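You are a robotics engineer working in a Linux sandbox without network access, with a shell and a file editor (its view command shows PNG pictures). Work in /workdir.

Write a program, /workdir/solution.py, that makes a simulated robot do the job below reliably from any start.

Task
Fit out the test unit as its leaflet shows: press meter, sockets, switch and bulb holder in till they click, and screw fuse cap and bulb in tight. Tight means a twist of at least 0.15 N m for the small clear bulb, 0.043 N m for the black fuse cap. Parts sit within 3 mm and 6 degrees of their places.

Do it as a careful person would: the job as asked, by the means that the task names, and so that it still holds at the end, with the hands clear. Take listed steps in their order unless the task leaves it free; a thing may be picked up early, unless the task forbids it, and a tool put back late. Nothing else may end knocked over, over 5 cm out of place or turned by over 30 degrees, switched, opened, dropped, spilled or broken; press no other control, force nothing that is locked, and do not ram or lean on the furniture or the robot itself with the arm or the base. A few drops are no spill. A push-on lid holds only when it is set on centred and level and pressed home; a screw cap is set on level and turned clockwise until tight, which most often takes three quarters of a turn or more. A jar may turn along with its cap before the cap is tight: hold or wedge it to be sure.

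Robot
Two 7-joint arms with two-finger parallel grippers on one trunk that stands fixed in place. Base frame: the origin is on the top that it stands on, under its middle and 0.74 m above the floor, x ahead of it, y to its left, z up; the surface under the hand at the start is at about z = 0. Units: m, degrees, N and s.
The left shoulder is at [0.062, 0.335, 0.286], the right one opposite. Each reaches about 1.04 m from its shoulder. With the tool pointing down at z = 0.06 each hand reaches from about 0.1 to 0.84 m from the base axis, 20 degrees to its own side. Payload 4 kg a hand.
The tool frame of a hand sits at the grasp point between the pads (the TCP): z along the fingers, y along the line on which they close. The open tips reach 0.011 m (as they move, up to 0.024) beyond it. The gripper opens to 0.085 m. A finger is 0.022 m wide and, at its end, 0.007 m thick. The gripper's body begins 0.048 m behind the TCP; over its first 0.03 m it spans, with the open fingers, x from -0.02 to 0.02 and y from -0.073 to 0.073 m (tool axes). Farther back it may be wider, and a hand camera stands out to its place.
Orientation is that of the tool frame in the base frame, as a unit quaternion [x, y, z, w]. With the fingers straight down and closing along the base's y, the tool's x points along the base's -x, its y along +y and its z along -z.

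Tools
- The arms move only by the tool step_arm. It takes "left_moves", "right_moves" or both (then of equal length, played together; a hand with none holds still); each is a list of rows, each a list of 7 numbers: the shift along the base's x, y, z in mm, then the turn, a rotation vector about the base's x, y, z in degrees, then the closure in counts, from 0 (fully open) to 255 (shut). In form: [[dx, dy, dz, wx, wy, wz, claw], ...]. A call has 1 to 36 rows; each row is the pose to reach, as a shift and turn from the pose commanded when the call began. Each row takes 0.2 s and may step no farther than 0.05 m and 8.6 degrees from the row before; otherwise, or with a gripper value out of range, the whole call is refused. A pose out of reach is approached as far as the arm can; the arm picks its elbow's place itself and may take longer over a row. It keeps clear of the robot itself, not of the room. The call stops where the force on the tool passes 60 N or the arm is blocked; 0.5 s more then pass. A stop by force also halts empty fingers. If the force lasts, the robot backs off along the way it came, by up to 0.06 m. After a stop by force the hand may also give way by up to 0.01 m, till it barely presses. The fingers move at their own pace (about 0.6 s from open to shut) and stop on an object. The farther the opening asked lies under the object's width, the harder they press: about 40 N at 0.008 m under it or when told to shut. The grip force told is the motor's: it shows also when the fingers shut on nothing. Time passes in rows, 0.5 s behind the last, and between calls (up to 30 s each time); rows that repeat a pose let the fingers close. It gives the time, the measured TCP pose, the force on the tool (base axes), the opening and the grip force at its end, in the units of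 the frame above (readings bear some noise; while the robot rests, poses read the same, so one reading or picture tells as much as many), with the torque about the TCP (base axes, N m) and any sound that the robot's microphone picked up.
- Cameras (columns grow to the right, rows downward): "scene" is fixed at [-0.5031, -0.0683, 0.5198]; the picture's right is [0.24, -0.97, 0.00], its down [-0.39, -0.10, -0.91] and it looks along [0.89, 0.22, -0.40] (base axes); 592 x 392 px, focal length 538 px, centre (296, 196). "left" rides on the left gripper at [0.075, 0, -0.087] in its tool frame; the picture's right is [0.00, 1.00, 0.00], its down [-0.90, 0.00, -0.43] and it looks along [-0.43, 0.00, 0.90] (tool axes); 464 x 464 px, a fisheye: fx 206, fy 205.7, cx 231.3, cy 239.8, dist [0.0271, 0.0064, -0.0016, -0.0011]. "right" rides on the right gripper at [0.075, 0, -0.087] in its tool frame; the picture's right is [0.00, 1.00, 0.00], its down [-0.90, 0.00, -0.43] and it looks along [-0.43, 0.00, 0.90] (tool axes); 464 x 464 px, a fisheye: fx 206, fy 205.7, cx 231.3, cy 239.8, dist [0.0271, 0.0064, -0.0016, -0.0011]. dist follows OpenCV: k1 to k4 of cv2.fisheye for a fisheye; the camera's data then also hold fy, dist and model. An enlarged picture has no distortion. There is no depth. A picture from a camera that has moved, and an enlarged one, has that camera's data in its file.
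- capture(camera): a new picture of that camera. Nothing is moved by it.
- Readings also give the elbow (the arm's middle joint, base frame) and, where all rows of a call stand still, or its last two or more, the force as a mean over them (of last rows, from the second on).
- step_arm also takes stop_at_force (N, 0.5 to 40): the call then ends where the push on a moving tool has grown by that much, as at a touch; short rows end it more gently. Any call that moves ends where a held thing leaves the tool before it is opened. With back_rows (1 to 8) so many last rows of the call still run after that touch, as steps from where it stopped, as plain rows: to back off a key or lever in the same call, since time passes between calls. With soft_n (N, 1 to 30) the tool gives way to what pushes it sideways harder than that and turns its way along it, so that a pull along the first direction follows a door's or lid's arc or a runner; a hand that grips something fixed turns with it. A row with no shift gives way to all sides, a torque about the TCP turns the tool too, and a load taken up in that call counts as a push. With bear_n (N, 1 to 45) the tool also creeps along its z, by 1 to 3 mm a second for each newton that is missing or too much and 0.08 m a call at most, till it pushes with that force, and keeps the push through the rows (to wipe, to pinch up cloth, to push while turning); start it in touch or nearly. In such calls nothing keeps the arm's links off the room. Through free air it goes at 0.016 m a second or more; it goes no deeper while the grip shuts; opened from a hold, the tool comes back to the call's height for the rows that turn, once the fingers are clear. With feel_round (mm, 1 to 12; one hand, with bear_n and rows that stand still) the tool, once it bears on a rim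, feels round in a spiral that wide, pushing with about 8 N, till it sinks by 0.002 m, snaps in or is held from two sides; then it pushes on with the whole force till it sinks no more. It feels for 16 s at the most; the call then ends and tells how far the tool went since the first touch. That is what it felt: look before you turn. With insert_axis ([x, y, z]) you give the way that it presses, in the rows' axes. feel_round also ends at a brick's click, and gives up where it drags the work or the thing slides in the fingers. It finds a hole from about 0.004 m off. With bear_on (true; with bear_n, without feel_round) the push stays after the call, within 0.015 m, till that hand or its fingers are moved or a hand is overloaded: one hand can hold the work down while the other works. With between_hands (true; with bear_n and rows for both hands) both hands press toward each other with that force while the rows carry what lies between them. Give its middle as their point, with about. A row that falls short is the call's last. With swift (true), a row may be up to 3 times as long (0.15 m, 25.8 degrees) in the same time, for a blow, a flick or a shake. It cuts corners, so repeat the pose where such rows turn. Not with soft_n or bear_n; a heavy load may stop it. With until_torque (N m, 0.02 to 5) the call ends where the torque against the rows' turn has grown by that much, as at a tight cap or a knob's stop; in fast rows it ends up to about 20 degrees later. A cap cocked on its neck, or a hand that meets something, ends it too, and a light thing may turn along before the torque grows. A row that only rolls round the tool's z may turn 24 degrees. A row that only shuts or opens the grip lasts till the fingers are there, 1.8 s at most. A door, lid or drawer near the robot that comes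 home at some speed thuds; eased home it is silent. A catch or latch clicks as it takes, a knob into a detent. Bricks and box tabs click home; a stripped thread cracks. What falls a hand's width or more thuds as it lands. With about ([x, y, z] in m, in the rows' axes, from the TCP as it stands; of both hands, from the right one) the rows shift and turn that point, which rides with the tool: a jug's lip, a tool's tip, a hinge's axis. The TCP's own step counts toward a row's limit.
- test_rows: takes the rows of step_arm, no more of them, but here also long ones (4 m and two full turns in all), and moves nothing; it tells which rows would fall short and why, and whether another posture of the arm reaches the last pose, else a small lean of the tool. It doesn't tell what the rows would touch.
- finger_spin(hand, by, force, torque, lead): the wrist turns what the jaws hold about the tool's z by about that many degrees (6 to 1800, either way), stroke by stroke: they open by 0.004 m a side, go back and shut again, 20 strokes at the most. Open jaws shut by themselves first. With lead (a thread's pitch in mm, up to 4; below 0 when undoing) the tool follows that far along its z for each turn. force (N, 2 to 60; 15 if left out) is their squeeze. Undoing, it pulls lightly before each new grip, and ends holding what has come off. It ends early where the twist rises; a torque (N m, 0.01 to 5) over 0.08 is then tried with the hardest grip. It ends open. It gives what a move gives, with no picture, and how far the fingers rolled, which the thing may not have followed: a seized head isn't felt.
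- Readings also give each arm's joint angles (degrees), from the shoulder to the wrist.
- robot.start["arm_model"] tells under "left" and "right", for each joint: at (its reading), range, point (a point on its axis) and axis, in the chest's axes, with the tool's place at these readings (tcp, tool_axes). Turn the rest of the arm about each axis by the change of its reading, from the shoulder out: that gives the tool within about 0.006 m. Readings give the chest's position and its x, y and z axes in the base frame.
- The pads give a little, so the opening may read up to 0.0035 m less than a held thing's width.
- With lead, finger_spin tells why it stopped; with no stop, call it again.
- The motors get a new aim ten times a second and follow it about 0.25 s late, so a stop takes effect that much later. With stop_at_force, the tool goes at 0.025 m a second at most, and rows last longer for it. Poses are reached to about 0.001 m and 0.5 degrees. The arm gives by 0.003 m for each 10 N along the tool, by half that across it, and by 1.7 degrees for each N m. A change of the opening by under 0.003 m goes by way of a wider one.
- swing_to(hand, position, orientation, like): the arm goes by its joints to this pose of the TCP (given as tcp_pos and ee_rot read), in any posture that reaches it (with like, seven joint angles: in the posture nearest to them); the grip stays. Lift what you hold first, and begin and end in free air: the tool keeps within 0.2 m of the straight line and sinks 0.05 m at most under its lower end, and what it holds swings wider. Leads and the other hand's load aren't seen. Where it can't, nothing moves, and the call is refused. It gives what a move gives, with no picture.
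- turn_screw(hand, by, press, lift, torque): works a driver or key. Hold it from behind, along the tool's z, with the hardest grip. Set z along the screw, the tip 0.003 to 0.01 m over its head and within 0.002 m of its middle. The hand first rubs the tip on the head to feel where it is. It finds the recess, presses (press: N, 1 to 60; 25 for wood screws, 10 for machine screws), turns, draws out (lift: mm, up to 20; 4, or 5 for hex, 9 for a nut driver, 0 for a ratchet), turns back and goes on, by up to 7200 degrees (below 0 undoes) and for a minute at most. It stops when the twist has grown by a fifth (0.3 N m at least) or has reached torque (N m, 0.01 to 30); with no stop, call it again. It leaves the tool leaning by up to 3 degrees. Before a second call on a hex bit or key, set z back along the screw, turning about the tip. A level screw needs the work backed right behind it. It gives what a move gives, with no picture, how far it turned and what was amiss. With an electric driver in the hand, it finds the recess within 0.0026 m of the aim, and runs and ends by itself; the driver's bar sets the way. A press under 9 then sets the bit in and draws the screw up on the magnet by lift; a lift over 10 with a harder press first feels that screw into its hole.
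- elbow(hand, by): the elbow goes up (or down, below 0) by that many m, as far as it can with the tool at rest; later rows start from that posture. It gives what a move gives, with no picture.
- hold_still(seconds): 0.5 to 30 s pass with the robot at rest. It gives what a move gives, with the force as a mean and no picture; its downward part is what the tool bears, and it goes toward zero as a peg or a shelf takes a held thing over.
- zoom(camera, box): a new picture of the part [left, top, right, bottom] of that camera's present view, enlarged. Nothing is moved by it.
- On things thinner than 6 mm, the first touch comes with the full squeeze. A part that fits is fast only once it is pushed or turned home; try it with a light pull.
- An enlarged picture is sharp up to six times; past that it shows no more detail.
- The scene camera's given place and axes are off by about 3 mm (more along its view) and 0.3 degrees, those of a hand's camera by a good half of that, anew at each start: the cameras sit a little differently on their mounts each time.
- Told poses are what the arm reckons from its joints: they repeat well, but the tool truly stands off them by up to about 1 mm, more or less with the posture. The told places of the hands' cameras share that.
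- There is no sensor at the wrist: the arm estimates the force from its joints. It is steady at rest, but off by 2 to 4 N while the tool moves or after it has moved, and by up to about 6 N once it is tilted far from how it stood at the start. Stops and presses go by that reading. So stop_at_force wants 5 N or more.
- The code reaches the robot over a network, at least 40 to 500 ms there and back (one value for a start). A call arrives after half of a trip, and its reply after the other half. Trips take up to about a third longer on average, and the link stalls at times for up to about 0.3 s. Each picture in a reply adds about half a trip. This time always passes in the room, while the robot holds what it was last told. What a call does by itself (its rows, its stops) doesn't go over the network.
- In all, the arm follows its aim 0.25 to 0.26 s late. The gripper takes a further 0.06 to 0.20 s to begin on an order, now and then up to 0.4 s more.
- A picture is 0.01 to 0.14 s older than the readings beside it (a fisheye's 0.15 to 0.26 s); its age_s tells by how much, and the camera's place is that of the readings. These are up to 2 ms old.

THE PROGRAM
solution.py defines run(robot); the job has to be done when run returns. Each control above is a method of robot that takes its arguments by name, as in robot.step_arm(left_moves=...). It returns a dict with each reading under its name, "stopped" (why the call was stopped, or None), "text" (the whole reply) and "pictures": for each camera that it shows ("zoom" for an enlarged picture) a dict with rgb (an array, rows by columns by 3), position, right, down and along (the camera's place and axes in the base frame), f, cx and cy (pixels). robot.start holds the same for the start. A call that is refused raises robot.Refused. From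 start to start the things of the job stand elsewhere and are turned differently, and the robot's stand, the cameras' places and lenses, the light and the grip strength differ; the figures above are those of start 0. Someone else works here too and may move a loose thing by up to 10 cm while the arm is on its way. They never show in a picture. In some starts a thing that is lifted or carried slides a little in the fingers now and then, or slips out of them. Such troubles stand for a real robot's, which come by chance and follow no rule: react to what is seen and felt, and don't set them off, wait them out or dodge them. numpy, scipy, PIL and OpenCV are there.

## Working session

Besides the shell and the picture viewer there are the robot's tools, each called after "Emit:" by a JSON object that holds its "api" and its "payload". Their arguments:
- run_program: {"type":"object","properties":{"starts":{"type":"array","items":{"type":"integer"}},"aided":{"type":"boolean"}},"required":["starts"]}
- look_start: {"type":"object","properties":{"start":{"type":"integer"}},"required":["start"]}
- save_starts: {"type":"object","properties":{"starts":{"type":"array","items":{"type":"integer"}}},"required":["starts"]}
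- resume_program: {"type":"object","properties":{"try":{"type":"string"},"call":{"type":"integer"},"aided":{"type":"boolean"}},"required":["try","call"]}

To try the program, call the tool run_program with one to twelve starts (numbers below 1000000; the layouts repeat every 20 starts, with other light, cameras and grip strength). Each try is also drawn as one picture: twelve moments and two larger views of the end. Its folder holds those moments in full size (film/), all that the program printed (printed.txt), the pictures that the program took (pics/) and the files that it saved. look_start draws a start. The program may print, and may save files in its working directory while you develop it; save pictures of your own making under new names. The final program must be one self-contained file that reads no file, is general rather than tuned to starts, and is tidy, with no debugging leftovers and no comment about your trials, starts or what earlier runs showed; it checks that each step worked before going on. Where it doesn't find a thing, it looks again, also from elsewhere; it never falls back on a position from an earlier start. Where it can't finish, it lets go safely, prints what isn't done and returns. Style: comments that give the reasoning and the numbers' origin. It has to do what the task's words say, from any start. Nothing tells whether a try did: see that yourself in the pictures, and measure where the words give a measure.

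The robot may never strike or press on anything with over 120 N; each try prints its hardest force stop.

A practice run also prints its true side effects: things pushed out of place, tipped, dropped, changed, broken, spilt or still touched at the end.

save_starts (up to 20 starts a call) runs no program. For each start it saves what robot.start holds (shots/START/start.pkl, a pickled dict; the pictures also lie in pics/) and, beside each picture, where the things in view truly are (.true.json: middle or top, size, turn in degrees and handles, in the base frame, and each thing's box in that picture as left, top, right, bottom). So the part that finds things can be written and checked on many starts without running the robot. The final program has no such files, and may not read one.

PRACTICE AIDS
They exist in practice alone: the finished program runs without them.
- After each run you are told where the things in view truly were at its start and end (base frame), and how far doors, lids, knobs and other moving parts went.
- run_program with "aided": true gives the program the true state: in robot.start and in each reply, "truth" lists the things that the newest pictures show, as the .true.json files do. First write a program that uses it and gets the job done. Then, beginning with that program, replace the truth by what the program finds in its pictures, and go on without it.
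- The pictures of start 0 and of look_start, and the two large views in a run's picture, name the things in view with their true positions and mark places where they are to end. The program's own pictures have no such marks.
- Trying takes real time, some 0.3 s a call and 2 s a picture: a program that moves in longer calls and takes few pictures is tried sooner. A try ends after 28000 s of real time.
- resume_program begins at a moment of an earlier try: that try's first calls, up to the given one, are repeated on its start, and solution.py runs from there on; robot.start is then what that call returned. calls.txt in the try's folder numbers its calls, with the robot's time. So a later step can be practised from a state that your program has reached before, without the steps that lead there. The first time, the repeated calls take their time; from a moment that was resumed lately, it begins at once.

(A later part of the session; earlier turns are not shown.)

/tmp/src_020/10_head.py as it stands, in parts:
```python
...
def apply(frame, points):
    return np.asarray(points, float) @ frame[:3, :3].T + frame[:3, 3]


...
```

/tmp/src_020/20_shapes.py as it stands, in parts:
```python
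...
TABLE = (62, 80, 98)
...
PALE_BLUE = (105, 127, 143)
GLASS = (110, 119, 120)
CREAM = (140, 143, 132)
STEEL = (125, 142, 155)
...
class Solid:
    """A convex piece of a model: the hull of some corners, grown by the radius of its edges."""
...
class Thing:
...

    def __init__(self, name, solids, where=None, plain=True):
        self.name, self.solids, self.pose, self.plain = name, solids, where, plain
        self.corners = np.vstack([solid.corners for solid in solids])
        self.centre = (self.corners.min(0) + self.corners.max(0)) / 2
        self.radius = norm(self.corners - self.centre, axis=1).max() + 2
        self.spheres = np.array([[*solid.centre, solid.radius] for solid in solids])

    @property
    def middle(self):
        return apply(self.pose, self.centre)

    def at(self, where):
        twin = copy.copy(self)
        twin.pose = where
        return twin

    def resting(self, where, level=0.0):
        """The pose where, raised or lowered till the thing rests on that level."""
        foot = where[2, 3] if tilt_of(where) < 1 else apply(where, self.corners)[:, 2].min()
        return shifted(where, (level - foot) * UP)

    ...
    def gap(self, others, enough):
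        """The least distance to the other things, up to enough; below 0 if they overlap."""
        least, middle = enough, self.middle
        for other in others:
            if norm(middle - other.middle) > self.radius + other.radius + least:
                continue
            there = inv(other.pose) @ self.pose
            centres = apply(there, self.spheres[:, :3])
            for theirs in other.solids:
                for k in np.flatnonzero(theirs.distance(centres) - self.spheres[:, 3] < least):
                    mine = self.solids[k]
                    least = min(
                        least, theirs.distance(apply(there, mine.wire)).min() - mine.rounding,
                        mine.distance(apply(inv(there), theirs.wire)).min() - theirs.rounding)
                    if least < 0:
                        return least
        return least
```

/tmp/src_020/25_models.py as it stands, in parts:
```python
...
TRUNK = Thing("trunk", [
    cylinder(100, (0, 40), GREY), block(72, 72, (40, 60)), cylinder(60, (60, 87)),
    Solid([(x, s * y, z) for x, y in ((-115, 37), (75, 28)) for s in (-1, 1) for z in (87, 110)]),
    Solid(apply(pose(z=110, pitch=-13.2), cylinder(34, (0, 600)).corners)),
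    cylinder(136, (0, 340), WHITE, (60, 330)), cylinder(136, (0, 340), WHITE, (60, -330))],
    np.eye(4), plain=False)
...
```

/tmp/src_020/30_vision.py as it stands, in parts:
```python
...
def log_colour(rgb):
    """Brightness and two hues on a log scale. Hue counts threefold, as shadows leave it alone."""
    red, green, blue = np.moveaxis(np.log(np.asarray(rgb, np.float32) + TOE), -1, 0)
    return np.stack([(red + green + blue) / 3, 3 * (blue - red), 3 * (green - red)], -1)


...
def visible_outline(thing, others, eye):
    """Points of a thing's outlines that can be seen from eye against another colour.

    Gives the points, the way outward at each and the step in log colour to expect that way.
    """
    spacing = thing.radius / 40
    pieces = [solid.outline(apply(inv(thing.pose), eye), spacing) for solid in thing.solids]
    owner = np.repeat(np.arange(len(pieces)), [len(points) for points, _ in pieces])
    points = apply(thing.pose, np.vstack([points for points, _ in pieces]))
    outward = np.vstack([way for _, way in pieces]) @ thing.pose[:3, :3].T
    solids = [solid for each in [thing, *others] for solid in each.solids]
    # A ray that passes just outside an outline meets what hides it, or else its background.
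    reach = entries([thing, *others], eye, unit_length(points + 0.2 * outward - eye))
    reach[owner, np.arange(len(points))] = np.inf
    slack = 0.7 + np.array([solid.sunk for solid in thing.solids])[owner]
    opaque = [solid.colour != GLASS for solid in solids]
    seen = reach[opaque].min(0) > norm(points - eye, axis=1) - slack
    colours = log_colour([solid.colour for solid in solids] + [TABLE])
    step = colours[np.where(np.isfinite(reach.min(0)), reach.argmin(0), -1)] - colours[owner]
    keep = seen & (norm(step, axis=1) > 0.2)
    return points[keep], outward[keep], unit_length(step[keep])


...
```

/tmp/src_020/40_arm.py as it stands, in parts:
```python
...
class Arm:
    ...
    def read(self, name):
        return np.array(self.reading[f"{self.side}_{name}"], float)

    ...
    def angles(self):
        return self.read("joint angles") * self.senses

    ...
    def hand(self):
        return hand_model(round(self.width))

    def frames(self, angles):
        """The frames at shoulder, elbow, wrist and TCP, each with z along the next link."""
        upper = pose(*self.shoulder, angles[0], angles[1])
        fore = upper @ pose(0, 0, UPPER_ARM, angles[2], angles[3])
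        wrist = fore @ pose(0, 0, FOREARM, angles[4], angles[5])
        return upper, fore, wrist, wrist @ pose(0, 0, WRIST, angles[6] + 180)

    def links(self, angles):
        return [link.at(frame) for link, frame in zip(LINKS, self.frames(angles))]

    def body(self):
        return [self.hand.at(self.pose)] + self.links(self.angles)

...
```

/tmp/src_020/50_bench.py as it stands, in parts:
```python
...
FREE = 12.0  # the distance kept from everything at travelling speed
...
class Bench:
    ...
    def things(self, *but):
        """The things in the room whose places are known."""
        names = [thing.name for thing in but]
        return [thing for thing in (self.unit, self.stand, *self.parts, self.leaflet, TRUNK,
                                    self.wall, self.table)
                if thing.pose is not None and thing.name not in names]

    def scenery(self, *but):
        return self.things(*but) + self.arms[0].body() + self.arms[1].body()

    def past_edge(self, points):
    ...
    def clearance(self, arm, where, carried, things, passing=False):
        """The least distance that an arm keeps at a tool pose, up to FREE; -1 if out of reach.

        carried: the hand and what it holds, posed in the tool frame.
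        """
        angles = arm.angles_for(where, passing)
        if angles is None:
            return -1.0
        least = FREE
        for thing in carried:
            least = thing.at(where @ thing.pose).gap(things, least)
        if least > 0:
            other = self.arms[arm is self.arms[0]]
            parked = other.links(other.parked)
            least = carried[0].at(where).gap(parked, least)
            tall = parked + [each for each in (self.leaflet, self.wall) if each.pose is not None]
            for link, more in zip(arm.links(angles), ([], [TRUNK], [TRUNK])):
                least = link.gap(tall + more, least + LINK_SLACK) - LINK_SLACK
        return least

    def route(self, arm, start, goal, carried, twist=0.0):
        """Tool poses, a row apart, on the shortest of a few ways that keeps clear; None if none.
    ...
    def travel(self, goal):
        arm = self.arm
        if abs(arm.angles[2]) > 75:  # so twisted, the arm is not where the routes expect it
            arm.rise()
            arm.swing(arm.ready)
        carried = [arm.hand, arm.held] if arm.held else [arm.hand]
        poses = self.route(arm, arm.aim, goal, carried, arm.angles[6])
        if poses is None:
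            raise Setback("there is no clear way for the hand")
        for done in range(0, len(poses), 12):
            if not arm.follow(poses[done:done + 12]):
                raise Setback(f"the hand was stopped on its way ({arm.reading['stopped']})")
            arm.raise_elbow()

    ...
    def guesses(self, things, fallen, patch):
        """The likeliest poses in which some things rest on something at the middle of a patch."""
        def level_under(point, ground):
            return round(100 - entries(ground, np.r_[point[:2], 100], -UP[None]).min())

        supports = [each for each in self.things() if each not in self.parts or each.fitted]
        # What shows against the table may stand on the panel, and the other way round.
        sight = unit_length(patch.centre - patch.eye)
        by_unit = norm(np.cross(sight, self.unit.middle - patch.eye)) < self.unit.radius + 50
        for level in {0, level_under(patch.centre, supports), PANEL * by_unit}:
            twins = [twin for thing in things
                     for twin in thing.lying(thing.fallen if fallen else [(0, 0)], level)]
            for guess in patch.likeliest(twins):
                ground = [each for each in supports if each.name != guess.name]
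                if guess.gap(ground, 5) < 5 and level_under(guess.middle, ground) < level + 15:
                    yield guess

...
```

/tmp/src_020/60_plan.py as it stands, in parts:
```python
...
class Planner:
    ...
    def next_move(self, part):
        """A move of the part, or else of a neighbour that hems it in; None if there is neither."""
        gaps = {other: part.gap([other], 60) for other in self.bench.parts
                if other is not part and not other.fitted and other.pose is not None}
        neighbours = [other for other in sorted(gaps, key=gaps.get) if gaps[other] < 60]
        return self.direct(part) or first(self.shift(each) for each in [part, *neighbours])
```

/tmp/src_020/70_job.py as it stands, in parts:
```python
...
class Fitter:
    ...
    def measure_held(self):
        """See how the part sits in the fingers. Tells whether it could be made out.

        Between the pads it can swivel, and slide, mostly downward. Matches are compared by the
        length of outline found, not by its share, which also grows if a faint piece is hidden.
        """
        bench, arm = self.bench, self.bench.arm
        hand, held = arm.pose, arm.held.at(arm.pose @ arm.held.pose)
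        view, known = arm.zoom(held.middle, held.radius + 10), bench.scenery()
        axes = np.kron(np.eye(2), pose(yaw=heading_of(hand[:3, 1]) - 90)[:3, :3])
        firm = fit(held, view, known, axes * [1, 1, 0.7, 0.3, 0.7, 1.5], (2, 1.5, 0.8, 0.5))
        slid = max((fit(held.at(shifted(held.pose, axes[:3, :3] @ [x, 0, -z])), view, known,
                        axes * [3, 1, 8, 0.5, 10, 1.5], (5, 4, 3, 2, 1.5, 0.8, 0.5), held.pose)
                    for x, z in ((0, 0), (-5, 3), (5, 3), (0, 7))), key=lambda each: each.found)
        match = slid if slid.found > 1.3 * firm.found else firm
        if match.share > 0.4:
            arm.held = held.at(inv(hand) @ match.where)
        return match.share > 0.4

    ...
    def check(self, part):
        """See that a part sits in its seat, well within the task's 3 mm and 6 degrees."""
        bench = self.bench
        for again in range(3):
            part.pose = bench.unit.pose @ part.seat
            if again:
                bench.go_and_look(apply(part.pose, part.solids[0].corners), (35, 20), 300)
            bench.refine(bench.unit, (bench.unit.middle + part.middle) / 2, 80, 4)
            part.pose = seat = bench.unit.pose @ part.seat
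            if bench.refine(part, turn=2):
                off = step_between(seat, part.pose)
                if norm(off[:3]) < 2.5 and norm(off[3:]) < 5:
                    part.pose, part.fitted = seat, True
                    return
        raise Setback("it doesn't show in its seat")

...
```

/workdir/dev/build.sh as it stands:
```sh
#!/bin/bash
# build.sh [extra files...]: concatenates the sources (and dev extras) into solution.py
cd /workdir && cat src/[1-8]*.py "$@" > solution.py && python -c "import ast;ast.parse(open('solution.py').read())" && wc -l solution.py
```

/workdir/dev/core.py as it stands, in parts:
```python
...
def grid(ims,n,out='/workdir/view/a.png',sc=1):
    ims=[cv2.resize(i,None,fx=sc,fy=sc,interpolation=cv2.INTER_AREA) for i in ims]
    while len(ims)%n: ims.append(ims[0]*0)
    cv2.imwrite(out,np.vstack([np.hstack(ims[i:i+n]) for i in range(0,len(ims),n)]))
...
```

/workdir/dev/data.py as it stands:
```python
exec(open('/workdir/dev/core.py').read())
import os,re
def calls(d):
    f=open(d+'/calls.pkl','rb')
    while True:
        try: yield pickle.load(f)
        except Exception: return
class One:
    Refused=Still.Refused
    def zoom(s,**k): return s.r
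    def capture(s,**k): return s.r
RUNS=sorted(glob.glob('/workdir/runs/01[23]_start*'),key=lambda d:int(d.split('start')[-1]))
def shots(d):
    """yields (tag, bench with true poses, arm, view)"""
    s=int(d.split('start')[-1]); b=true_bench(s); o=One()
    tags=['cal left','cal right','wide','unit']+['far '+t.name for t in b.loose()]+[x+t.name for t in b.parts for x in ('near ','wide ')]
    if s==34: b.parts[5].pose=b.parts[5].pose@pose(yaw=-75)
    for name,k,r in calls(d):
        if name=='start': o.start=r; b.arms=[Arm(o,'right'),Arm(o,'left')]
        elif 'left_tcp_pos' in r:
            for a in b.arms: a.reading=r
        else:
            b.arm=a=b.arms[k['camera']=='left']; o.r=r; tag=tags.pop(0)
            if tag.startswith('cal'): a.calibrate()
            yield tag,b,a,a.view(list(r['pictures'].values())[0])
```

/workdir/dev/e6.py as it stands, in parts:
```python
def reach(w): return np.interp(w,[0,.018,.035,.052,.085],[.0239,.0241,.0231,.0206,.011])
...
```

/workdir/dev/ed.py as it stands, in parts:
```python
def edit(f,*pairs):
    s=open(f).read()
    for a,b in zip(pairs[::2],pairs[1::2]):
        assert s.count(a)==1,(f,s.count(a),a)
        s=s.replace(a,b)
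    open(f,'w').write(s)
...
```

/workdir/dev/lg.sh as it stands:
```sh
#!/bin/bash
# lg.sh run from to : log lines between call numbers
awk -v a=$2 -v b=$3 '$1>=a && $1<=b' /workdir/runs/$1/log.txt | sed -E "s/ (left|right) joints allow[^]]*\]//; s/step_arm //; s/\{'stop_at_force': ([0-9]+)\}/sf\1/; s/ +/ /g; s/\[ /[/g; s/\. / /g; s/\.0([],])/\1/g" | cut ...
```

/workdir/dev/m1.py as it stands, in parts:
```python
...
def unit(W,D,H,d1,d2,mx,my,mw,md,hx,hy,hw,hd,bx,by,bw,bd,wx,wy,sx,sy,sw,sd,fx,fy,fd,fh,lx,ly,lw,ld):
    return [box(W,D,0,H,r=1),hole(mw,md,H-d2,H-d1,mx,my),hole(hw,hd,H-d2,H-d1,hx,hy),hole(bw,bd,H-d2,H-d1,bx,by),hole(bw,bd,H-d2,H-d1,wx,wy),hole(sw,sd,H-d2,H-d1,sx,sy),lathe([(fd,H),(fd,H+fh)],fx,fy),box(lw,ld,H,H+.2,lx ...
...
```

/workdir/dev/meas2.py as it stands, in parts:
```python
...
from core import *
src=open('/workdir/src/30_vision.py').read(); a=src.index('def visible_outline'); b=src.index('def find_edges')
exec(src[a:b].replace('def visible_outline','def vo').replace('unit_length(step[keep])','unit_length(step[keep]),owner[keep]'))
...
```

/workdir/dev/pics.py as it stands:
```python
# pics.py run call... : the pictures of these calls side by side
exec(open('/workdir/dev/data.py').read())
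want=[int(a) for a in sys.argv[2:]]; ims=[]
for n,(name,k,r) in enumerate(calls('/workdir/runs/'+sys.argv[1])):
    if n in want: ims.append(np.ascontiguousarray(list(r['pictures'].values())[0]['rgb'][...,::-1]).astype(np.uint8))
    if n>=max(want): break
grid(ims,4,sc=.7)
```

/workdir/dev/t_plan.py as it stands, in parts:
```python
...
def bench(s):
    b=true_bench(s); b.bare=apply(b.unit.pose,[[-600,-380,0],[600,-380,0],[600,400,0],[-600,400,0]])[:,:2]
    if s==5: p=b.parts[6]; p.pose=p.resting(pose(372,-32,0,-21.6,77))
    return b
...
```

```bash
cd /workdir/src; python - <<'E'
exec(open('../dev/ed.py').read())
edit('20_shapes.py',
'GLASS = (110, 119, 120)\n','GLASS = (110, 119, 120)  # with the table showing through\nGLASS_RIM = (105, 105, 100)\n',
'''        self.name, self.solids, self.pose, self.plain = name, solids, where, plain
        self.corners = np.vstack([solid.corners for solid in solids])
        self.centre = (self.corners.min(0) + self.corners.max(0)) / 2
        self.radius = norm(self.corners - self.centre, axis=1).max() + 2
        self.spheres = np.array([[*solid.centre, solid.radius] for solid in solids])
''',
'''        self.name, self.solids, self.pose, self.plain = name, [], where, plain
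        self.add(solids)

    def add(self, solids):
        self.solids = self.solids + solids
        self.corners = np.vstack([solid.corners for solid in self.solids])
        self.centre = (self.corners.min(0) + self.corners.max(0)) / 2
        self.radius = norm(self.corners - self.centre, axis=1).max() + 2
        self.spheres = np.array([[*solid.centre, solid.radius] for solid in self.solids])
''')
edit('30_vision.py',
'''    colours = log_colour([solid.colour for solid in solids] + [TABLE])
''',
'''    colours = log_colour([GLASS_RIM if solid.colour == GLASS else solid.colour
                          for solid in solids] + [TABLE])
''')
edit('40_arm.py',
'''    def frames(self, angles):''',
'''    @property
    def carried(self):
        """The hand and what it holds, posed in the tool frame."""
        return [self.hand, self.held] if self.held else [self.hand]

    def frames(self, angles):''',
'''        return [self.hand.at(self.pose)] + self.links(self.angles)''',
'''        return [each.at(self.pose @ each.pose) for each in self.carried] + self.links(self.angles)''')
edit('50_bench.py',
'''        return self.things(*but) + self.arms[0].body() + self.arms[1].body()
''',
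'''        return without(self.things() + self.arms[0].body() + self.arms[1].body(), but)

    def count_as_fitted(self, part):
        """From now on the part is a piece of the unit, and helps to measure where that is."""
        self.unit.add([Solid(apply(part.seat, solid.corners), solid.colour, solid.rounding)
                       for solid in part.solids])
        part.pose, part.fitted = None, True
''',
'''        names = [thing.name for thing in but]
        return [thing for thing in (self.unit, self.stand, *self.parts, self.leaflet, TRUNK,
                                    self.wall, self.table)
                if thing.pose is not None and thing.name not in names]
''',
'''        things = self.unit, self.stand, *self.parts, self.leaflet, TRUNK, self.wall, self.table
        return [thing for thing in without(things, but) if thing.pose is not None]
''',
'''        """The least distance that an arm keeps at a tool pose, up to FREE; -1 if out of reach.

        carried: the hand and what it holds, posed in the tool frame.
        """''',
'''        """The least distance that an arm keeps at a tool pose, up to FREE; -1 if out of reach."""''',
'''        carried = [arm.hand, arm.held] if arm.held else [arm.hand]
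        poses = self.route(arm, arm.aim, goal, carried, arm.angles[6])''',
'''        poses = self.route(arm, arm.aim, goal, arm.carried, arm.angles[6])''',
'''        supports = [each for each in self.things() if each not in self.parts or each.fitted]
''','''        supports = self.things(*self.parts)
''',
'''                ground = [each for each in supports if each.name != guess.name]
''','''                ground = without(supports, [guess])
''')
edit('20_shapes.py','''                        return least
        return least
''','''                        return least
        return least


def without(things, some):
    """The things, less some of them and their twins."""
    return [thing for thing in things if all(thing.name != other.name for other in some)]
''')
edit('60_plan.py','if other is not part and not other.fitted and other.pose is not None}','if other is not part and other.pose is not None}')
edit('70_job.py','''                    part.pose, part.fitted = seat, True
''','''                    bench.count_as_fitted(part)
''',
'''held.radius + 10), bench.scenery()''','''held.radius + 10), bench.scenery(held)''')
E
grep -n "unit.middle\|host.middle\|unit.radius\|\.fitted\|thing.radius" *.py; cat ../dev/drops.py
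```

```text
25_models.py:79:        self.turned, self.fitted = 0.0, False
30_vision.py:73:    spacing = thing.radius / 40
35_search.py:82:        counts = self.valid & (self.heights < thing.middle[2] + thing.radius)
50_bench.py:29:        return [self.stand] + [part for part in self.parts if not part.fitted]
50_bench.py:46:        part.pose, part.fitted = None, True
50_bench.py:185:        view = self.arm.zoom(thing.middle if around is None else around, radius or thing.radius + 8)
50_bench.py:226:        by_unit = norm(np.cross(sight, self.unit.middle - patch.eye)) < self.unit.radius + 50
50_bench.py:237:        holes = [(part, host, hole) for part in self.parts if not part.fitted for host, hole in (
50_bench.py:279:        view = view or self.arm.zoom(thing.middle, thing.radius + 20)
50_bench.py:280:        patch = Patch(view, self.scenery(thing), thing.middle, 2 * thing.radius, 1.5)
50_bench.py:362:                weights = np.exp(-norm(unseen - self.unit.middle, axis=1) / 150)
70_job.py:84:            if not bench.refine(host, (host.middle + arm.held.at(where).middle) / 2, 80, 4):
70_job.py:173:            bench.refine(bench.unit, (bench.unit.middle + part.middle) / 2, 80, 4)
70_job.py:248:        while not part.fitted:
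70_job.py:271:    undone = [part.name for part in bench.parts if not part.fitted]
# practice of recovery: the hand opens on its way, once for some of the parts
_travel=Bench.travel; _dropped=set(); _rng=[None]
def _drop_travel(self,goal):
    arm=self.arm
    if _rng[0] is None: _rng[0]=np.random.default_rng(int(np.asarray(arm.lens['rgb'],np.int64).sum())%100000)
    rng=_rng[0]
    if arm.held and arm.held.name not in _dropped:
        _dropped.add(arm.held.name)
        if rng.uniform()<.45:
            poses=self.route(arm,arm.aim,goal,[arm.hand,arm.held],arm.angles[6])
            k=max(1,len(poses)-int(rng.integers(0,5)))
            if k>4: arm.follow(poses[:k-4])
            batch=poses[max(0,k-4):k]; c=arm.closure; wide=int(np.interp(arm.width+8,OPENINGS,COUNTS))
            rows=[[*step_between(arm.aim,w).tolist(),c if i<len(batch)-2 else wide] for i,w in enumerate(batch)]
            arm.act('step_arm',**{arm.side+'_moves':rows+[rows[-1]]*3})
            _log('DROP',arm.held.name); arm.held=None; arm.closure=wide
            raise Setback('let fall on purpose')
    return _travel(self,goal)
Bench.travel=_drop_travel
```

```bash
cd /workdir; sed -e "s/if arm.held and arm.held.name not in _dropped:/if arm.held and arm.held.name=='bulb' and not _dropped and norm((goal[:3,3]-self.unit.middle)[:2])<100:/" -e "s/rng.uniform()<.45/True/" -e "s/rng.integers(0,5)/rng.integers(0,4)/" dev/drops.py > dev/drops_bulb.py; awk 'length>100 {print FILENAME": "FNR}' src/*.py; cp -r src /tmp/src_021; dev/build.sh dev/rec.py dev/hooks.py dev/drops_bulb.py; export OMP_NUM_THREADS=1 OPENBLAS_NUM_THREADS=1; timeout 500 python dev/fake.py 0 2>&1 | tail -5
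```

```text
1910 solution.py
== start 0
All parts are fitted.
   calls 123 pics 85 time 454 cpu 132 least gap 1.8 moves ['bulb holder right -> table']
```

Emit:
{"api": "run_program", "payload": {"starts": [161,162,164,166,169,170,171,177], "aided": true}}

```text
start 161: the program ran to its end; ended at 651 s after 250 calls; force stops 0; side effects: none; picture: runs/021_start161/film.png
truly, at the start (base frame, m): panel meter middle [0.418, 0.176, 0.015], turned -50.0 degrees; black socket module middle [0.187, 0.228, 0.015], turned -9.0 degrees; white socket module middle [0.368, 0.24, 0.015], turned -18.0 degrees; red switch module middle [0.153, -0.06, 0.013], turned 171.0 degrees; black fuse cap middle [0.339, -0.02, 0.017], turned -57.0 degrees; white bulb holder middle [0.113, 0.007, 0.019], turned -10.0 degrees; small clear bulb middle [0.221, -0.162, 0.037], turned -170.0 degrees; test unit leaflet middle [0.471, -0.114, 0.133], turned -135.0 degrees; bulb stand middle [0.175, -0.136, 0.013], turned -135.0 degrees
truly, at the end (base frame, m): panel meter middle [0.355, 0.081, 0.051], turned -135.0 degrees; black socket module middle [0.317, 0.139, 0.051], turned 45.0 degrees; white socket module middle [0.276, 0.098, 0.051], turned 45.0 degrees; red switch module middle [0.24, 0.062, 0.055], turned -135.0 degrees; black fuse cap middle [0.213, 0.035, 0.057], turned -99.0 degrees; white bulb holder middle [0.276, 0.004, 0.063], turned 45.0 degrees; small clear bulb middle [0.276, 0.004, 0.097], turned -162.0 degrees; test unit leaflet middle [0.471, -0.114, 0.133], turned -135.0 degrees
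bulb: let fall on purpose
All parts are fitted.

start 162: the program crashed; ended at 492 s after 226 calls; force stops 0; side effects: none; picture: runs/021_start162/film.png
truly, at the start (base frame, m): panel meter middle [0.364, 0.392, 0.015], turned 126.0 degrees; black socket module middle [0.477, 0.311, 0.015], turned -85.0 degrees; white socket module middle [0.192, 0.144, 0.015], turned 174.0 degrees; red switch module middle [0.351, 0.039, 0.013], turned -52.0 degrees; black fuse cap middle [0.366, -0.08, 0.017], turned 45.0 degrees; white bulb holder middle [0.169, 0.079, 0.019], turned -174.0 degrees; small clear bulb middle [0.293, 0.0, 0.037], turned -173.0 degrees; bulb stand middle [0.42, -0.023, 0.013], turned -90.0 degrees; test unit leaflet middle [0.614, 0.202, 0.133], turned -90.0 degrees
truly, at the end (base frame, m): panel meter middle [0.394, 0.258, 0.051], turned -90.0 degrees; black socket module middle [0.326, 0.272, 0.051], turned -90.0 degrees; white socket module middle [0.326, 0.214, 0.051], turned 90.0 degrees; red switch module middle [0.326, 0.164, 0.055], turned -90.0 degrees; black fuse cap middle [0.326, 0.125, 0.057], turned 121.0 degrees; white bulb holder middle [0.392, 0.148, 0.063], turned -179.0 degrees; small clear bulb middle [0.359, 0.02, 0.019], turned -179.0 degrees; bulb stand middle [0.42, -0.023, 0.013], turned -90.0 degrees; test unit leaflet middle [0.614, 0.202, 0.133], turned -90.0 degrees; ribbed cell spacer middle [0.35, -0.54, 0.008], turned -90.0 degrees
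white socket: it is no longer where it was seen
bulb: let fall on purpose
Traceback (most recent call last):
  File "solution.py", line 1890, in run
    try: _run(_Rec(robot,save))
         ~~~~^^^^^^^^^^^^^^^^^^
  File "solution.py", line 1827, in run
    Fitter(bench).fit(part)
    ~~~~~~~~~~~~~~~~~^^^^^^
  File "solution.py", line 1815, in fit
    self.advance(part)
    ~~~~~~~~~~~~^^^^^^
  File "solution.py", line 1799, in advance
    self.bench.inspect(part, self.last_touched)
    ~~~~~~~~~~~~~~~~~~^^^^^^^^^^^^^^^^^^^^^^^^^
  File "solution.py", line 1338, in inspect
    self.scan()
    ~~~~~~~~~^^
  File "solution.py", line 1864, in g
    r=f(self,*a,**k)
  File "solution.py", line 1239, in scan
    best = self.identify([self.close_up(centre, max(radius, 35))])[0]
           ~~~~~~~~~~~~~^^^^^^^^^^^^^^^^^^^^^^^^^^^^^^^^^^^^^^^^^^
  File "solution.py", line 1864, in g
    r=f(self,*a,**k)
  File "solution.py", line 1190, in identify
    if fallen and found[0].merit > 0.8:
                  ~~~~~^^^
IndexError: list index out of range

start 164: the program ran to its end; ended at 743 s after 301 calls; force stops 0; side effects: none; picture: runs/021_start164/film.png
truly, at the start (base frame, m): panel meter middle [0.263, 0.221, 0.015], turned 125.0 degrees; black socket module middle [0.379, 0.346, 0.015], turned 56.0 degrees; white socket module middle [0.383, 0.186, 0.015], turned -157.0 degrees; red switch module middle [0.036, -0.157, 0.013], turned 96.0 degrees; black fuse cap middle [0.149, -0.082, 0.017], turned 125.0 degrees; white bulb holder middle [0.228, -0.126, 0.019], turned -103.0 degrees; small clear bulb middle [0.324, -0.061, 0.037], turned 12.0 degrees; test unit leaflet middle [0.435, -0.15, 0.133], turned -135.0 degrees; bulb stand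 middle [0.139, -0.172, 0.013], turned -135.0 degrees
truly, at the end (base frame, m): panel meter middle [0.32, 0.045, 0.051], turned -135.0 degrees; black socket module middle [0.281, 0.103, 0.051], turned 45.0 degrees; white socket module middle [0.24, 0.062, 0.051], turned -135.0 degrees; red switch module middle [0.205, 0.027, 0.055], turned -135.0 degrees; black fuse cap middle [0.177, -0.001, 0.057], turned 155.0 degrees; white bulb holder middle [0.24, -0.031, 0.063], turned -44.0 degrees; small clear bulb middle [0.24, -0.031, 0.097], turned -60.0 degrees; test unit leaflet middle [0.435, -0.15, 0.133], turned -135.0 degrees; bulb stand middle [0.139, -0.172, 0.013], turned -135.0 degrees
bulb: let fall on purpose
All parts are fitted.

start 166: the program ran to its end; ended at 1283 s after 477 calls; force stops 0; side effects: none; picture: runs/021_start166/film.png
truly, at the start (base frame, m): panel meter middle [0.394, 0.014, 0.015], turned -118.0 degrees; black socket module middle [0.497, 0.28, 0.015], turned 60.0 degrees; white socket module middle [0.565, 0.197, 0.015], turned -138.0 degrees; red switch module middle [0.287, 0.212, 0.013], turned 90.0 degrees; black fuse cap middle [0.151, -0.046, 0.017], turned -62.0 degrees; white bulb holder middle [0.154, 0.077, 0.019], turned -132.0 degrees; small clear bulb middle [0.216, 0.218, 0.037], turned 44.0 degrees; test unit leaflet middle [0.508, -0.075, 0.133], turned -136.0 degrees; bulb stand middle [0.21, -0.101, 0.013], turned -135.0 degrees
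truly, at the end (base frame, m): panel meter middle [0.39, 0.116, 0.051], turned -135.0 degrees; black socket module middle [0.352, 0.174, 0.051], turned 45.0 degrees; white socket module middle [0.311, 0.133, 0.051], turned -135.0 degrees; red switch module middle [0.276, 0.098, 0.055], turned 44.0 degrees; black fuse cap middle [0.248, 0.07, 0.057], turned -45.0 degrees; white bulb holder middle [0.311, 0.04, 0.063], turned -135.0 degrees; small clear bulb middle [0.332, 0.088, 0.075], turned 113.0 degrees; test unit leaflet middle [0.508, -0.075, 0.133], turned -136.0 degrees; bulb stand middle [0.21, -0.101, 0.013], turned -135.0 degrees
meter: it is no longer where it was seen
bulb: let fall on purpose
bulb: it was not found
bulb: it was not found
bulb: it was not found
bulb: it was not found
bulb: it was not found
Stopping: the bulb could not be fitted
Not fitted: bulb

start 169: the program crashed; ended at 159 s after 72 calls; force stops 0; side effects: none; picture: runs/021_start169/film.png
truly, at the start (base frame, m): panel meter middle [0.405, 0.268, 0.015], turned 73.0 degrees; black socket module middle [0.534, 0.318, 0.015], turned -111.0 degrees; white socket module middle [0.49, 0.213, 0.015], turned -173.0 degrees; red switch module middle [0.249, 0.281, 0.013], turned 136.0 degrees; black fuse cap middle [0.126, 0.062, 0.017], turned -94.0 degrees; white bulb holder middle [0.159, 0.011, 0.019], turned -137.0 degrees; small clear bulb middle [0.158, -0.202, 0.037], turned 120.0 degrees; test unit leaflet middle [0.474, -0.09, 0.133], turned -131.0 degrees; bulb stand middle [0.21, -0.101, 0.013], turned -135.0 degrees
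truly, at the end (base frame, m): panel meter middle [0.39, 0.116, 0.051], turned -135.0 degrees; black socket module middle [0.352, 0.174, 0.051], turned -135.0 degrees; white socket module middle [0.49, 0.213, 0.015], turned -173.0 degrees; red switch module middle [0.249, 0.281, 0.013], turned 136.0 degrees; black fuse cap middle [0.126, 0.062, 0.017], turned -94.0 degrees; white bulb holder middle [0.159, 0.011, 0.019], turned -137.0 degrees; small clear bulb middle [0.158, -0.202, 0.037], turned 120.0 degrees; test unit leaflet middle [0.474, -0.09, 0.133], turned -131.0 degrees; bulb stand middle [0.21, -0.101, 0.013], turned -135.0 degrees
Traceback (most recent call last):
  File "solution.py", line 1890, in run
    try: _run(_Rec(robot,save))
         ~~~~^^^^^^^^^^^^^^^^^^
  File "solution.py", line 1827, in run
    Fitter(bench).fit(part)
    ~~~~~~~~~~~~~~~~~^^^^^^
  File "solution.py", line 1815, in fit
    self.advance(part)
    ~~~~~~~~~~~~^^^^^^
  File "solution.py", line 1799, in advance
    self.bench.inspect(part, self.last_touched)
    ~~~~~~~~~~~~~~~~~~^^^^^^^^^^^^^^^^^^^^^^^^^
  File "solution.py", line 1338, in inspect
    self.scan()
    ~~~~~~~~~^^
  File "solution.py", line 1864, in g
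    r=f(self,*a,**k)
  File "solution.py", line 1239, in scan
    best = self.identify([self.close_up(centre, max(radius, 35))])[0]
           ~~~~~~~~~~~~~^^^^^^^^^^^^^^^^^^^^^^^^^^^^^^^^^^^^^^^^^^
  File "solution.py", line 1864, in g
    r=f(self,*a,**k)
  File "solution.py", line 1190, in identify
    if fallen and found[0].merit > 0.8:
                  ~~~~~^^^
IndexError: list index out of range

start 170: the program ran to its end; ended at 765 s after 321 calls; force stops 0; side effects: none; picture: runs/021_start170/film.png
truly, at the start (base frame, m): panel meter middle [0.46, 0.362, 0.015], turned -4.0 degrees; black socket module middle [0.568, 0.254, 0.015], turned -72.0 degrees; white socket module middle [0.295, 0.345, 0.015], turned -179.0 degrees; red switch module middle [0.146, -0.193, 0.013], turned 84.0 degrees; black fuse cap middle [0.223, 0.26, 0.017], turned -103.0 degrees; white bulb holder middle [0.275, -0.035, 0.019], turned 178.0 degrees; small clear bulb middle [0.147, 0.239, 0.037], turned 47.0 degrees; test unit leaflet middle [0.434, -0.084, 0.133], turned -136.0 degrees; bulb stand middle [0.139, -0.101, 0.013], turned -135.0 degrees
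truly, at the end (base frame, m): panel meter middle [0.32, 0.116, 0.051], turned -135.0 degrees; black socket module middle [0.281, 0.174, 0.051], turned -135.0 degrees; white socket module middle [0.24, 0.133, 0.051], turned -135.0 degrees; red switch module middle [0.205, 0.098, 0.055], turned 45.0 degrees; black fuse cap middle [0.177, 0.07, 0.057], turned -115.0 degrees; white bulb holder middle [0.24, 0.04, 0.063], turned 135.0 degrees; small clear bulb middle [0.24, 0.04, 0.097], turned -168.0 degrees; test unit leaflet middle [0.434, -0.084, 0.133], turned -136.0 degrees
black socket: it is no longer where it was seen
bulb: let fall on purpose
All parts are fitted.

start 171: the program crashed; ended at 518 s after 244 calls; force stops 0; side effects: none; picture: runs/021_start171/film.png
truly, at the start (base frame, m): panel meter middle [0.212, 0.201, 0.015], turned -43.0 degrees; black socket module middle [0.374, 0.264, 0.015], turned -90.0 degrees; white socket module middle [0.458, 0.247, 0.015], turned -161.0 degrees; red switch module middle [0.373, -0.24, 0.013], turned -139.0 degrees; black fuse cap middle [0.399, -0.195, 0.017], turned 170.0 degrees; white bulb holder middle [0.184, 0.051, 0.019], turned 39.0 degrees; small clear bulb middle [0.24, -0.072, 0.037], turned 37.0 degrees; bulb stand middle [0.42, -0.123, 0.013], turned -90.0 degrees; test unit leaflet middle [0.614, 0.102, 0.133], turned -90.0 degrees
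truly, at the end (base frame, m): panel meter middle [0.394, 0.158, 0.051], turned -90.0 degrees; black socket module middle [0.326, 0.172, 0.051], turned -90.0 degrees; white socket module middle [0.326, 0.114, 0.051], turned -90.0 degrees; red switch module middle [0.326, 0.064, 0.055], turned -90.0 degrees; black fuse cap middle [0.326, 0.025, 0.057], turned 141.0 degrees; white bulb holder middle [0.392, 0.048, 0.063], turned 0.0 degrees; small clear bulb middle [0.42, -0.147, 0.041], turned -119.0 degrees; test unit leaflet middle [0.614, 0.102, 0.133], turned -90.0 degrees; bulb stand middle [0.42, -0.123, 0.013], turned -90.0 degrees
meter: it is no longer where it was seen
bulb: let fall on purpose
Traceback (most recent call last):
  File "solution.py", line 1890, in run
    try: _run(_Rec(robot,save))
         ~~~~^^^^^^^^^^^^^^^^^^
  File "solution.py", line 1827, in run
    Fitter(bench).fit(part)
    ~~~~~~~~~~~~~~~~~^^^^^^
  File "solution.py", line 1815, in fit
    self.advance(part)
    ~~~~~~~~~~~~^^^^^^
  File "solution.py", line 1799, in advance
    self.bench.inspect(part, self.last_touched)
    ~~~~~~~~~~~~~~~~~~^^^^^^^^^^^^^^^^^^^^^^^^^
  File "solution.py", line 1338, in inspect
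    self.scan()
    ~~~~~~~~~^^
  File "solution.py", line 1864, in g
    r=f(self,*a,**k)
  File "solution.py", line 1239, in scan
    best = self.identify([self.close_up(centre, max(radius, 35))])[0]
           ~~~~~~~~~~~~~^^^^^^^^^^^^^^^^^^^^^^^^^^^^^^^^^^^^^^^^^^
  File "solution.py", line 1864, in g
    r=f(self,*a,**k)
  File "solution.py", line 1190, in identify
    if fallen and found[0].merit > 0.8:
                  ~~~~~^^^
IndexError: list index out of range

start 177: the program ran to its end; ended at 597 s after 250 calls; force stops 0; side effects: none; picture: runs/021_start177/film.png
truly, at the start (base frame, m): panel meter middle [0.286, -0.107, 0.015], turned 51.0 degrees; black socket module middle [0.416, 0.201, 0.015], turned 80.0 degrees; white socket module middle [0.353, 0.318, 0.015], turned 60.0 degrees; red switch module middle [0.408, 0.058, 0.013], turned -136.0 degrees; black fuse cap middle [0.108, 0.047, 0.017], turned -9.0 degrees; white bulb holder middle [0.282, 0.203, 0.019], turned -41.0 degrees; small clear bulb middle [0.187, -0.206, 0.037], turned -139.0 degrees; test unit leaflet middle [0.435, -0.15, 0.133], turned -135.0 degrees; bulb stand middle [0.139, -0.172, 0.013], turned -135.0 degrees
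truly, at the end (base frame, m): panel meter middle [0.32, 0.045, 0.051], turned -135.0 degrees; black socket module middle [0.281, 0.103, 0.051], turned 45.0 degrees; white socket module middle [0.24, 0.062, 0.051], turned 45.0 degrees; red switch module middle [0.205, 0.027, 0.055], turned -135.0 degrees; black fuse cap middle [0.177, -0.001, 0.057], turned 22.0 degrees; white bulb holder middle [0.24, -0.031, 0.063], turned -44.0 degrees; small clear bulb middle [0.24, -0.031, 0.097], turned -122.0 degrees; test unit leaflet middle [0.435, -0.15, 0.133], turned -135.0 degrees
bulb: let fall on purpose
All parts are fitted.
```

```bash
cd /workdir; dev/lg.sh 021_start169 66 72 | head -12; dev/lg.sh 021_start162 218 226| head -16; dev/lg.sh 021_start171 238 244| head -12; python - <<'E'
exec(open('/workdir/dev/data.py').read())
ims=[]
for run,ns in (('021_start169',(71,72)),('021_start162',(225,226)),('021_start171',(243,244))):
    for n,(name,k,r) in enumerate(calls('/workdir/runs/'+run)):
        if n in ns: ims.append(np.ascontiguousarray(list(r['pictures'].values())[0]['rgb'][...,::-1]).astype(np.uint8))
grid(ims[::2]+ims[1::2],3,sc=.9)
E
```

```text
66 t151 refine unit True 0.98 [-0.1 0 -0.2 -0.1 0 -0 ] 
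67 t151 refine black socket True 1.00 [0.4 -0.5 0.7 -0.1 0.1 -0.1] true[-1 -0 -1.] tilt 0
67 t151 look at [491 213 28.]
68 t153  l 4 [338.9 78.7 132.8] F [1.3 1.5 -0.4] w 46.1 0.0 q [32 24 -13 114 8 43 10]
69 t153 rec 1 [491 213 15.] white socket 0.90 [490 214 0 7 0 0.] true[0 -0 -1.] tilt 0
70 t153 refine white socket True 0.91 [-0.3 -0.3 0.1 0 0 -0 ] true[1 -0 -1.] tilt 0
72 t153 CRASH Traceback (most recent call last):
218 t483  r 8 [554.6 -51.4 123.9] F [0.4 0.6 1.4] w 56.0 0.1 q [32 44 4 75 -4 61 33]
219 t483 rec 1 [360 20 19.] bulb 0.73 [357 55 11 -85 77 -0.] true[-1 1 -0.] tilt 77
219 t483 look at [360 15 20.]
220 t486  r 8 [466.3 -161.6 124.6] F [0.4 0.6 -0.4] w 56.0 0.0 q [32 30 14 104 -10 46 7]
221 t486 rec 2 [360 20 19.] bulb 0.75 [357 55 10 -84 77 -0.] true[-1 1 0.] tilt 77
222 t486 refine unit True 0.79 [1.7 -0.4 0.5 0 -0 0.6] 
223 t486 refine stand True 0.98 [0.5 0.1 -0.9 0.1 -0 -0.1] true[-1 1 1.] tilt 0
224 t486 refine bulb True 0.67 [0.2 0 -0.1 0 0 -0 ] true[-1 1 0.] tilt 77
226 t486 CRASH Traceback (most recent call last):
238 t512  l 12 [446.5 -7.1 150.7] F [0.8 0.4 -1.5] w 51.2 0.0 q [36 43 8 76 -21 74 -46]
239 t514  l 6 [457.7 53.8 148.5] F [1 0.9 -0.5] w 51.2 0.0 q [40 33 8 93 -6 55 -30]
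240 t514 rec 1 [417 -146 41.] bulb 0.76 [421 -149 4 -91 0 0.] true[-1 2 0.] tilt 0
241 t514 refine stand True 0.97 [0.9 -1 0.4 0 -0.1 0.5] true[-2 1 -1.] tilt 0
242 t514 refine bulb True 0.69 [-0.1 -0.4 -0 0 -0 0 ] true[-1 2 0.] tilt 0
244 t514 CRASH Traceback (most recent call last):
```

View /workdir/view/a.png

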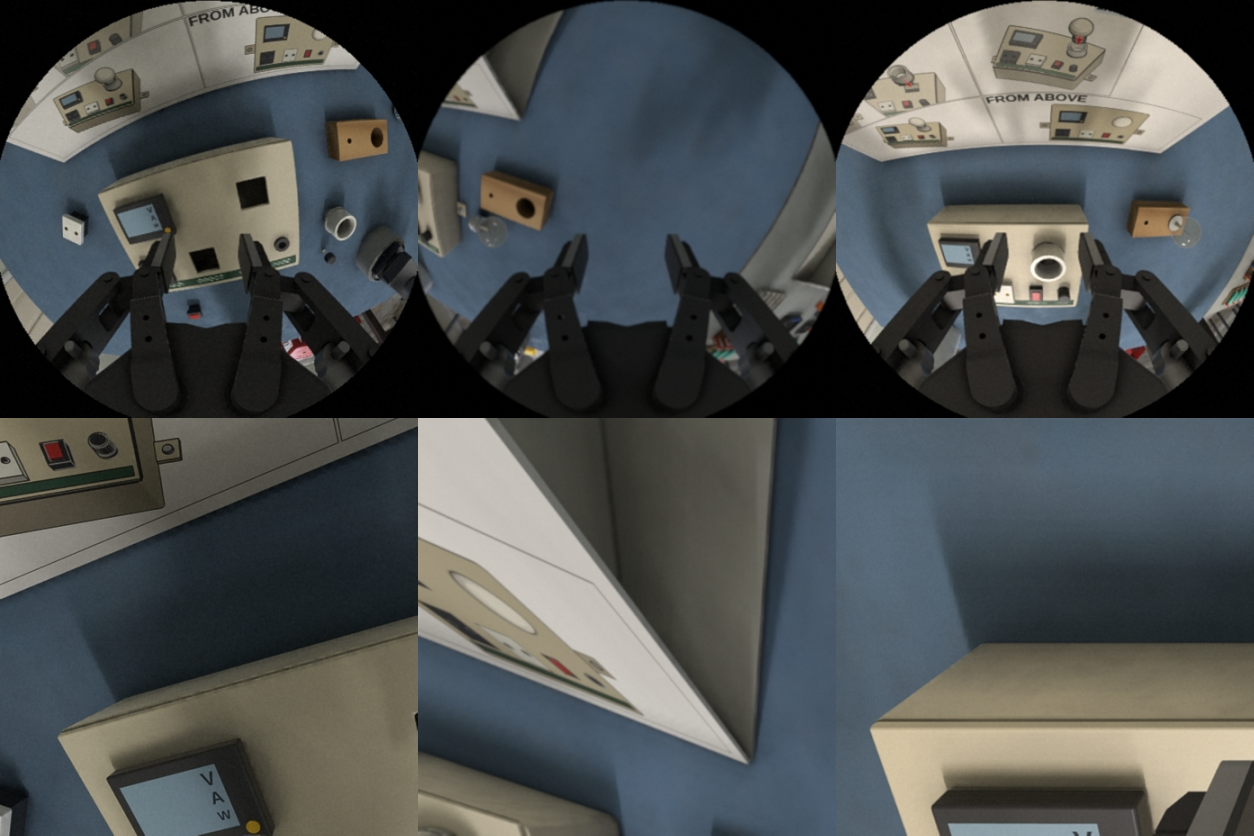

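```bash
cd /workdir; grep -n "DROP" runs/021_start166/log.txt; n=$(grep "DROP" runs/021_start166/log.txt | cut -d' ' -f1); dev/lg.sh 021_start166 $n $((n+50)) | grep -v "^[0-9]* t[0-9]*  [lr] "; cat dev/grab.py; grep -h "refused" runs/*/log.txt | cut -d' ' -f3- | cut -c1-150 | sort | uniq -c | sort -rn | head
```

```text
257:233 t614 DROP bulb
233 t614 DROP bulb
233 t614 SETBACK let fall on purpose
235 t616 look at [300 62 20.]
238 t618 rec 1 [334 66 73.] bulb -0.05 [263 -3 67 30 77 0.] true[37 73 -0.] tilt 77
238 t618 scan puzzles [] missing ['bulb']
238 t618 look at [280 400 10.]
241 t627 rec 1 [287 172 15.] bulb -0.26 [307 183 67 40 77 0.] true[-2 -118 -0.] tilt 77
241 t627 scan puzzles [] missing ['bulb']
241 t627 look at [214 -202 10.]
243 t638  swing_to r [219.1 -140.8 876.4] F [-1.1 -0.2 2.2] w 56.0 0.1 q [50 -12 1 22 -1 105 0]
244 t642  swing_to l [426.9 73 330.4] F [1.7 -1 1 ] w 50.0 0.0 q [34 19 -1 79 0 82 0]
246 t645 scan puzzles [] missing ['bulb']
246 t645 look at [-40 140 10.]
248 t653  swing_to l [306.4 351.5 876.1] F [0.6 1.5 -1.2] w 50.0 0.1 q [-3 -12 0 22 1 105 0]
249 t656  swing_to r [348.2 13.3 330.2] F [-1.4 -0.4 2.2] w 56.0 0.0 q [49 19 -2 79 0 82 0]
251 t659 scan puzzles [] missing ['bulb']
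251 t659 look at [660 340 10.]
253 t668  swing_to r [219.6 -140.1 876 ] F [-2.4 -0.5 2.2] w 56.0 0.0 q [49 -12 1 22 -2 105 1]
254 t671  swing_to l [426.6 72.7 330 ] F [0.5 -0.1 1.2] w 50.0 0.0 q [34 19 -1 79 0 82 0]
256 t674 scan puzzles [] missing ['bulb']
256 t674 look at [-100 -120 10.]
259 t683 scan puzzles [] missing ['bulb']
259 t683 look at [35 421 10.]
259 t683 look at [502 641 10.]
263 t694 scan puzzles [] missing ['bulb']
263 t694 look at [93 -473 10.]
263 t694 look at [277 662 10.]
265 t699 scan puzzles [] missing ['bulb']
265 t699 look at [-30 370 10.]
265 t699 look at [10 -427 10.]
265 t699 look at [171 -507 10.]
265 t699 look at [120 390 10.]
268 t710  swing_to l [306.5 351.9 876.1] F [2.2 1.4 -1.7] w 50.0 0.1 q [-4 -12 1 21 0 106 0]
269 t714  swing_to r [348.3 13.3 330.4] F [-0.9 1.2 1.7] w 56.0 0.1 q [49 19 -2 79 1 82 -1]
272 t716 rec 1 [307 101 73.] bulb 0.11 [230 128 69 45 77 -0.] true[77 -65 -2.] tilt 77
273 t716 rec 1 [339 54 73.] bulb 0.00 [349 -33 11 120 77 -0.] true[1 90 56.] tilt 77
273 t716 scan puzzles [] missing ['bulb']
273 t716 look at [230 -460 10.]
275 t732  swing_to r [219.1 -140.7 876.3] F [-0.2 -1 1.3] w 56.0 0.2 q [49 -12 2 22 -2 105 1]
276 t736  swing_to l [427 72.6 330.1] F [1.7 0.2 0.9] w 50.0 0.1 q [34 19 -2 79 1 82 -1]
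279 t740 scan puzzles [] missing ['bulb']
279 t740 SETBACK it was not found
279 t740 look at [300 62 20.]
282 t744 rec 1 [332 63 73.] bulb -0.03 [273 95 69 -44 77 -0.] true[33 18 -2.] tilt 77
283 t744 rec 1 [298 81 73.] stand 0.05 [232 117 -0 -135 -0 0.] true[-23 -218 -0.] tilt 0
283 t744 scan puzzles [] missing ['bulb']
283 t744 look at [340 340 10.]
# grab.py run call... : replays the run's own solution; pickles the state and patches given to identify() at these calls
import sys,pickle,numpy as np
d='/workdir/runs/'+sys.argv[1]; want=[int(a) for a in sys.argv[2:]]
def calls(d):
    f=open(d+'/calls.pkl','rb')
    while True:
        try: yield pickle.load(f)
        except Exception: return
G={}; exec(compile(open(d+'/solution.py').read(),d+'/solution.py','exec'),G); G['_Rec'].out='/tmp/replay.log'; open('/tmp/replay.log','w')
class Done(BaseException): pass
class Replay:
    class Refused(Exception): pass
    def __init__(s): s.it=calls(d); s.start=next(s.it)[2]
    def __getattr__(s,name):
        def call(**k):
            if G['_Rec'].n>max(want): raise Done()
            n,_,r=next(s.it); assert n==name,(n,name,G['_Rec'].n)
            if isinstance(r,str): raise s.Refused(r)
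            return r
        return call
out=[]; B=G['Bench']; f0=B.identify
def identify(b,patches,*a):
    n=G['_Rec'].n
    if n in want:
        out.append(dict(n=n,truth=G['_Rec'].truth,bare=b.bare,poses={t.name:t.pose for t in b.things()},fitted=[p.fitted for p in b.parts],
            arms=[({k:v for k,v in x.reading.items() if k!='pictures'},x.mount) for x in b.arms],arm=b.arms.index(b.arm),
            patches=[(p.view.__dict__,p.centre,p.half*p.cell+.01,p.cell) for p in patches]))
    return f0(b,patches,*a)
B.identify=identify
try: G['run'](Replay(),False)
except Done: pass
pickle.dump(out,open(f'/tmp/grab_{sys.argv[1]}.pkl','wb')); print([o['n'] for o in out])
      4 SETBACK swing_to was refused: it found no way there; nothing moved
      4   refused swing_to it found no way there; nothing moved
```

```bash
cd /workdir; export OMP_NUM_THREADS=1 OPENBLAS_NUM_THREADS=1; grep " rec " runs/021_start166/log.txt | awk '$1>233' | cut -c1-120; python dev/pics.py 021_start166 237 238 241 271 272 273 282 283
```

```text
238 t618    rec 1 [334.  66.  73.] bulb -0.05 [263.  -3.  67.  30.  77.   0.] true[37. 73. -0.] tilt 77
241 t627    rec 1 [287. 172.  15.] bulb -0.26 [307. 183.  67.  40.  77.   0.] true[  -2. -118.   -0.] tilt 77
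272 t716    rec 1 [307. 101.  73.] bulb 0.11 [230. 128.  69.  45.  77.  -0.] true[ 77. -65.  -2.] tilt 77
273 t716    rec 1 [339.  54.  73.] bulb 0.00 [349. -33.  11. 120.  77.  -0.] true[ 1. 90. 56.] tilt 77
282 t744    rec 1 [332.  63.  73.] bulb -0.03 [273.  95.  69. -44.  77.  -0.] true[33. 18. -2.] tilt 77
283 t744    rec 1 [298.  81.  73.] stand 0.05 [ 232.  117.   -0. -135.   -0.    0.] true[ -23. -218.   -0.] tilt 0
286 t756    rec 1 [301. 107.  72.] bulb 0.15 [353. 134.  67. -93.  77.   0.] true[-19. -10.  -0.] tilt 77
292 t775    rec 1 [290.  76.  73.] bulb 0.17 [267.  31.  69.  44.  77.   0.] true[40. 32. -2.] tilt 77
316 t842    rec 1 [276. 162.  15.] bulb 0.00 [281. 220.   0.   0.   0.   0.] true[  51. -132.   38.] tilt 77
342 t911    rec 1 [334.  83.  73.] bulb 0.15 [372.  69.  56.  -0.   0.   0.] true[-40.  19. -18.] tilt 77
387 t1031    rec 1 [376. 158.  72.] bulb 0.12 [304. 179.  68.  60.  77.   0.] true[  10. -122.   -1.] tilt 77
416 t1107    rec 1 [339.  74.  73.] bulb 0.00 [226.  33.  11. -15.  77.  -0.] true[71. 64. 56.] tilt 77
432 t1156    rec 1 [290.  66.  73.] bulb 0.03 [205. 135.  69. -29.  77.  -0.] true[ 95. -29.  -2.] tilt 77
453 t1213    rec 1 [ 241. -135.   15.] stand 0.28 [ 210. -103.    0. -135.    0.    0.] true[ 0.  2. -0.] tilt 0
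```

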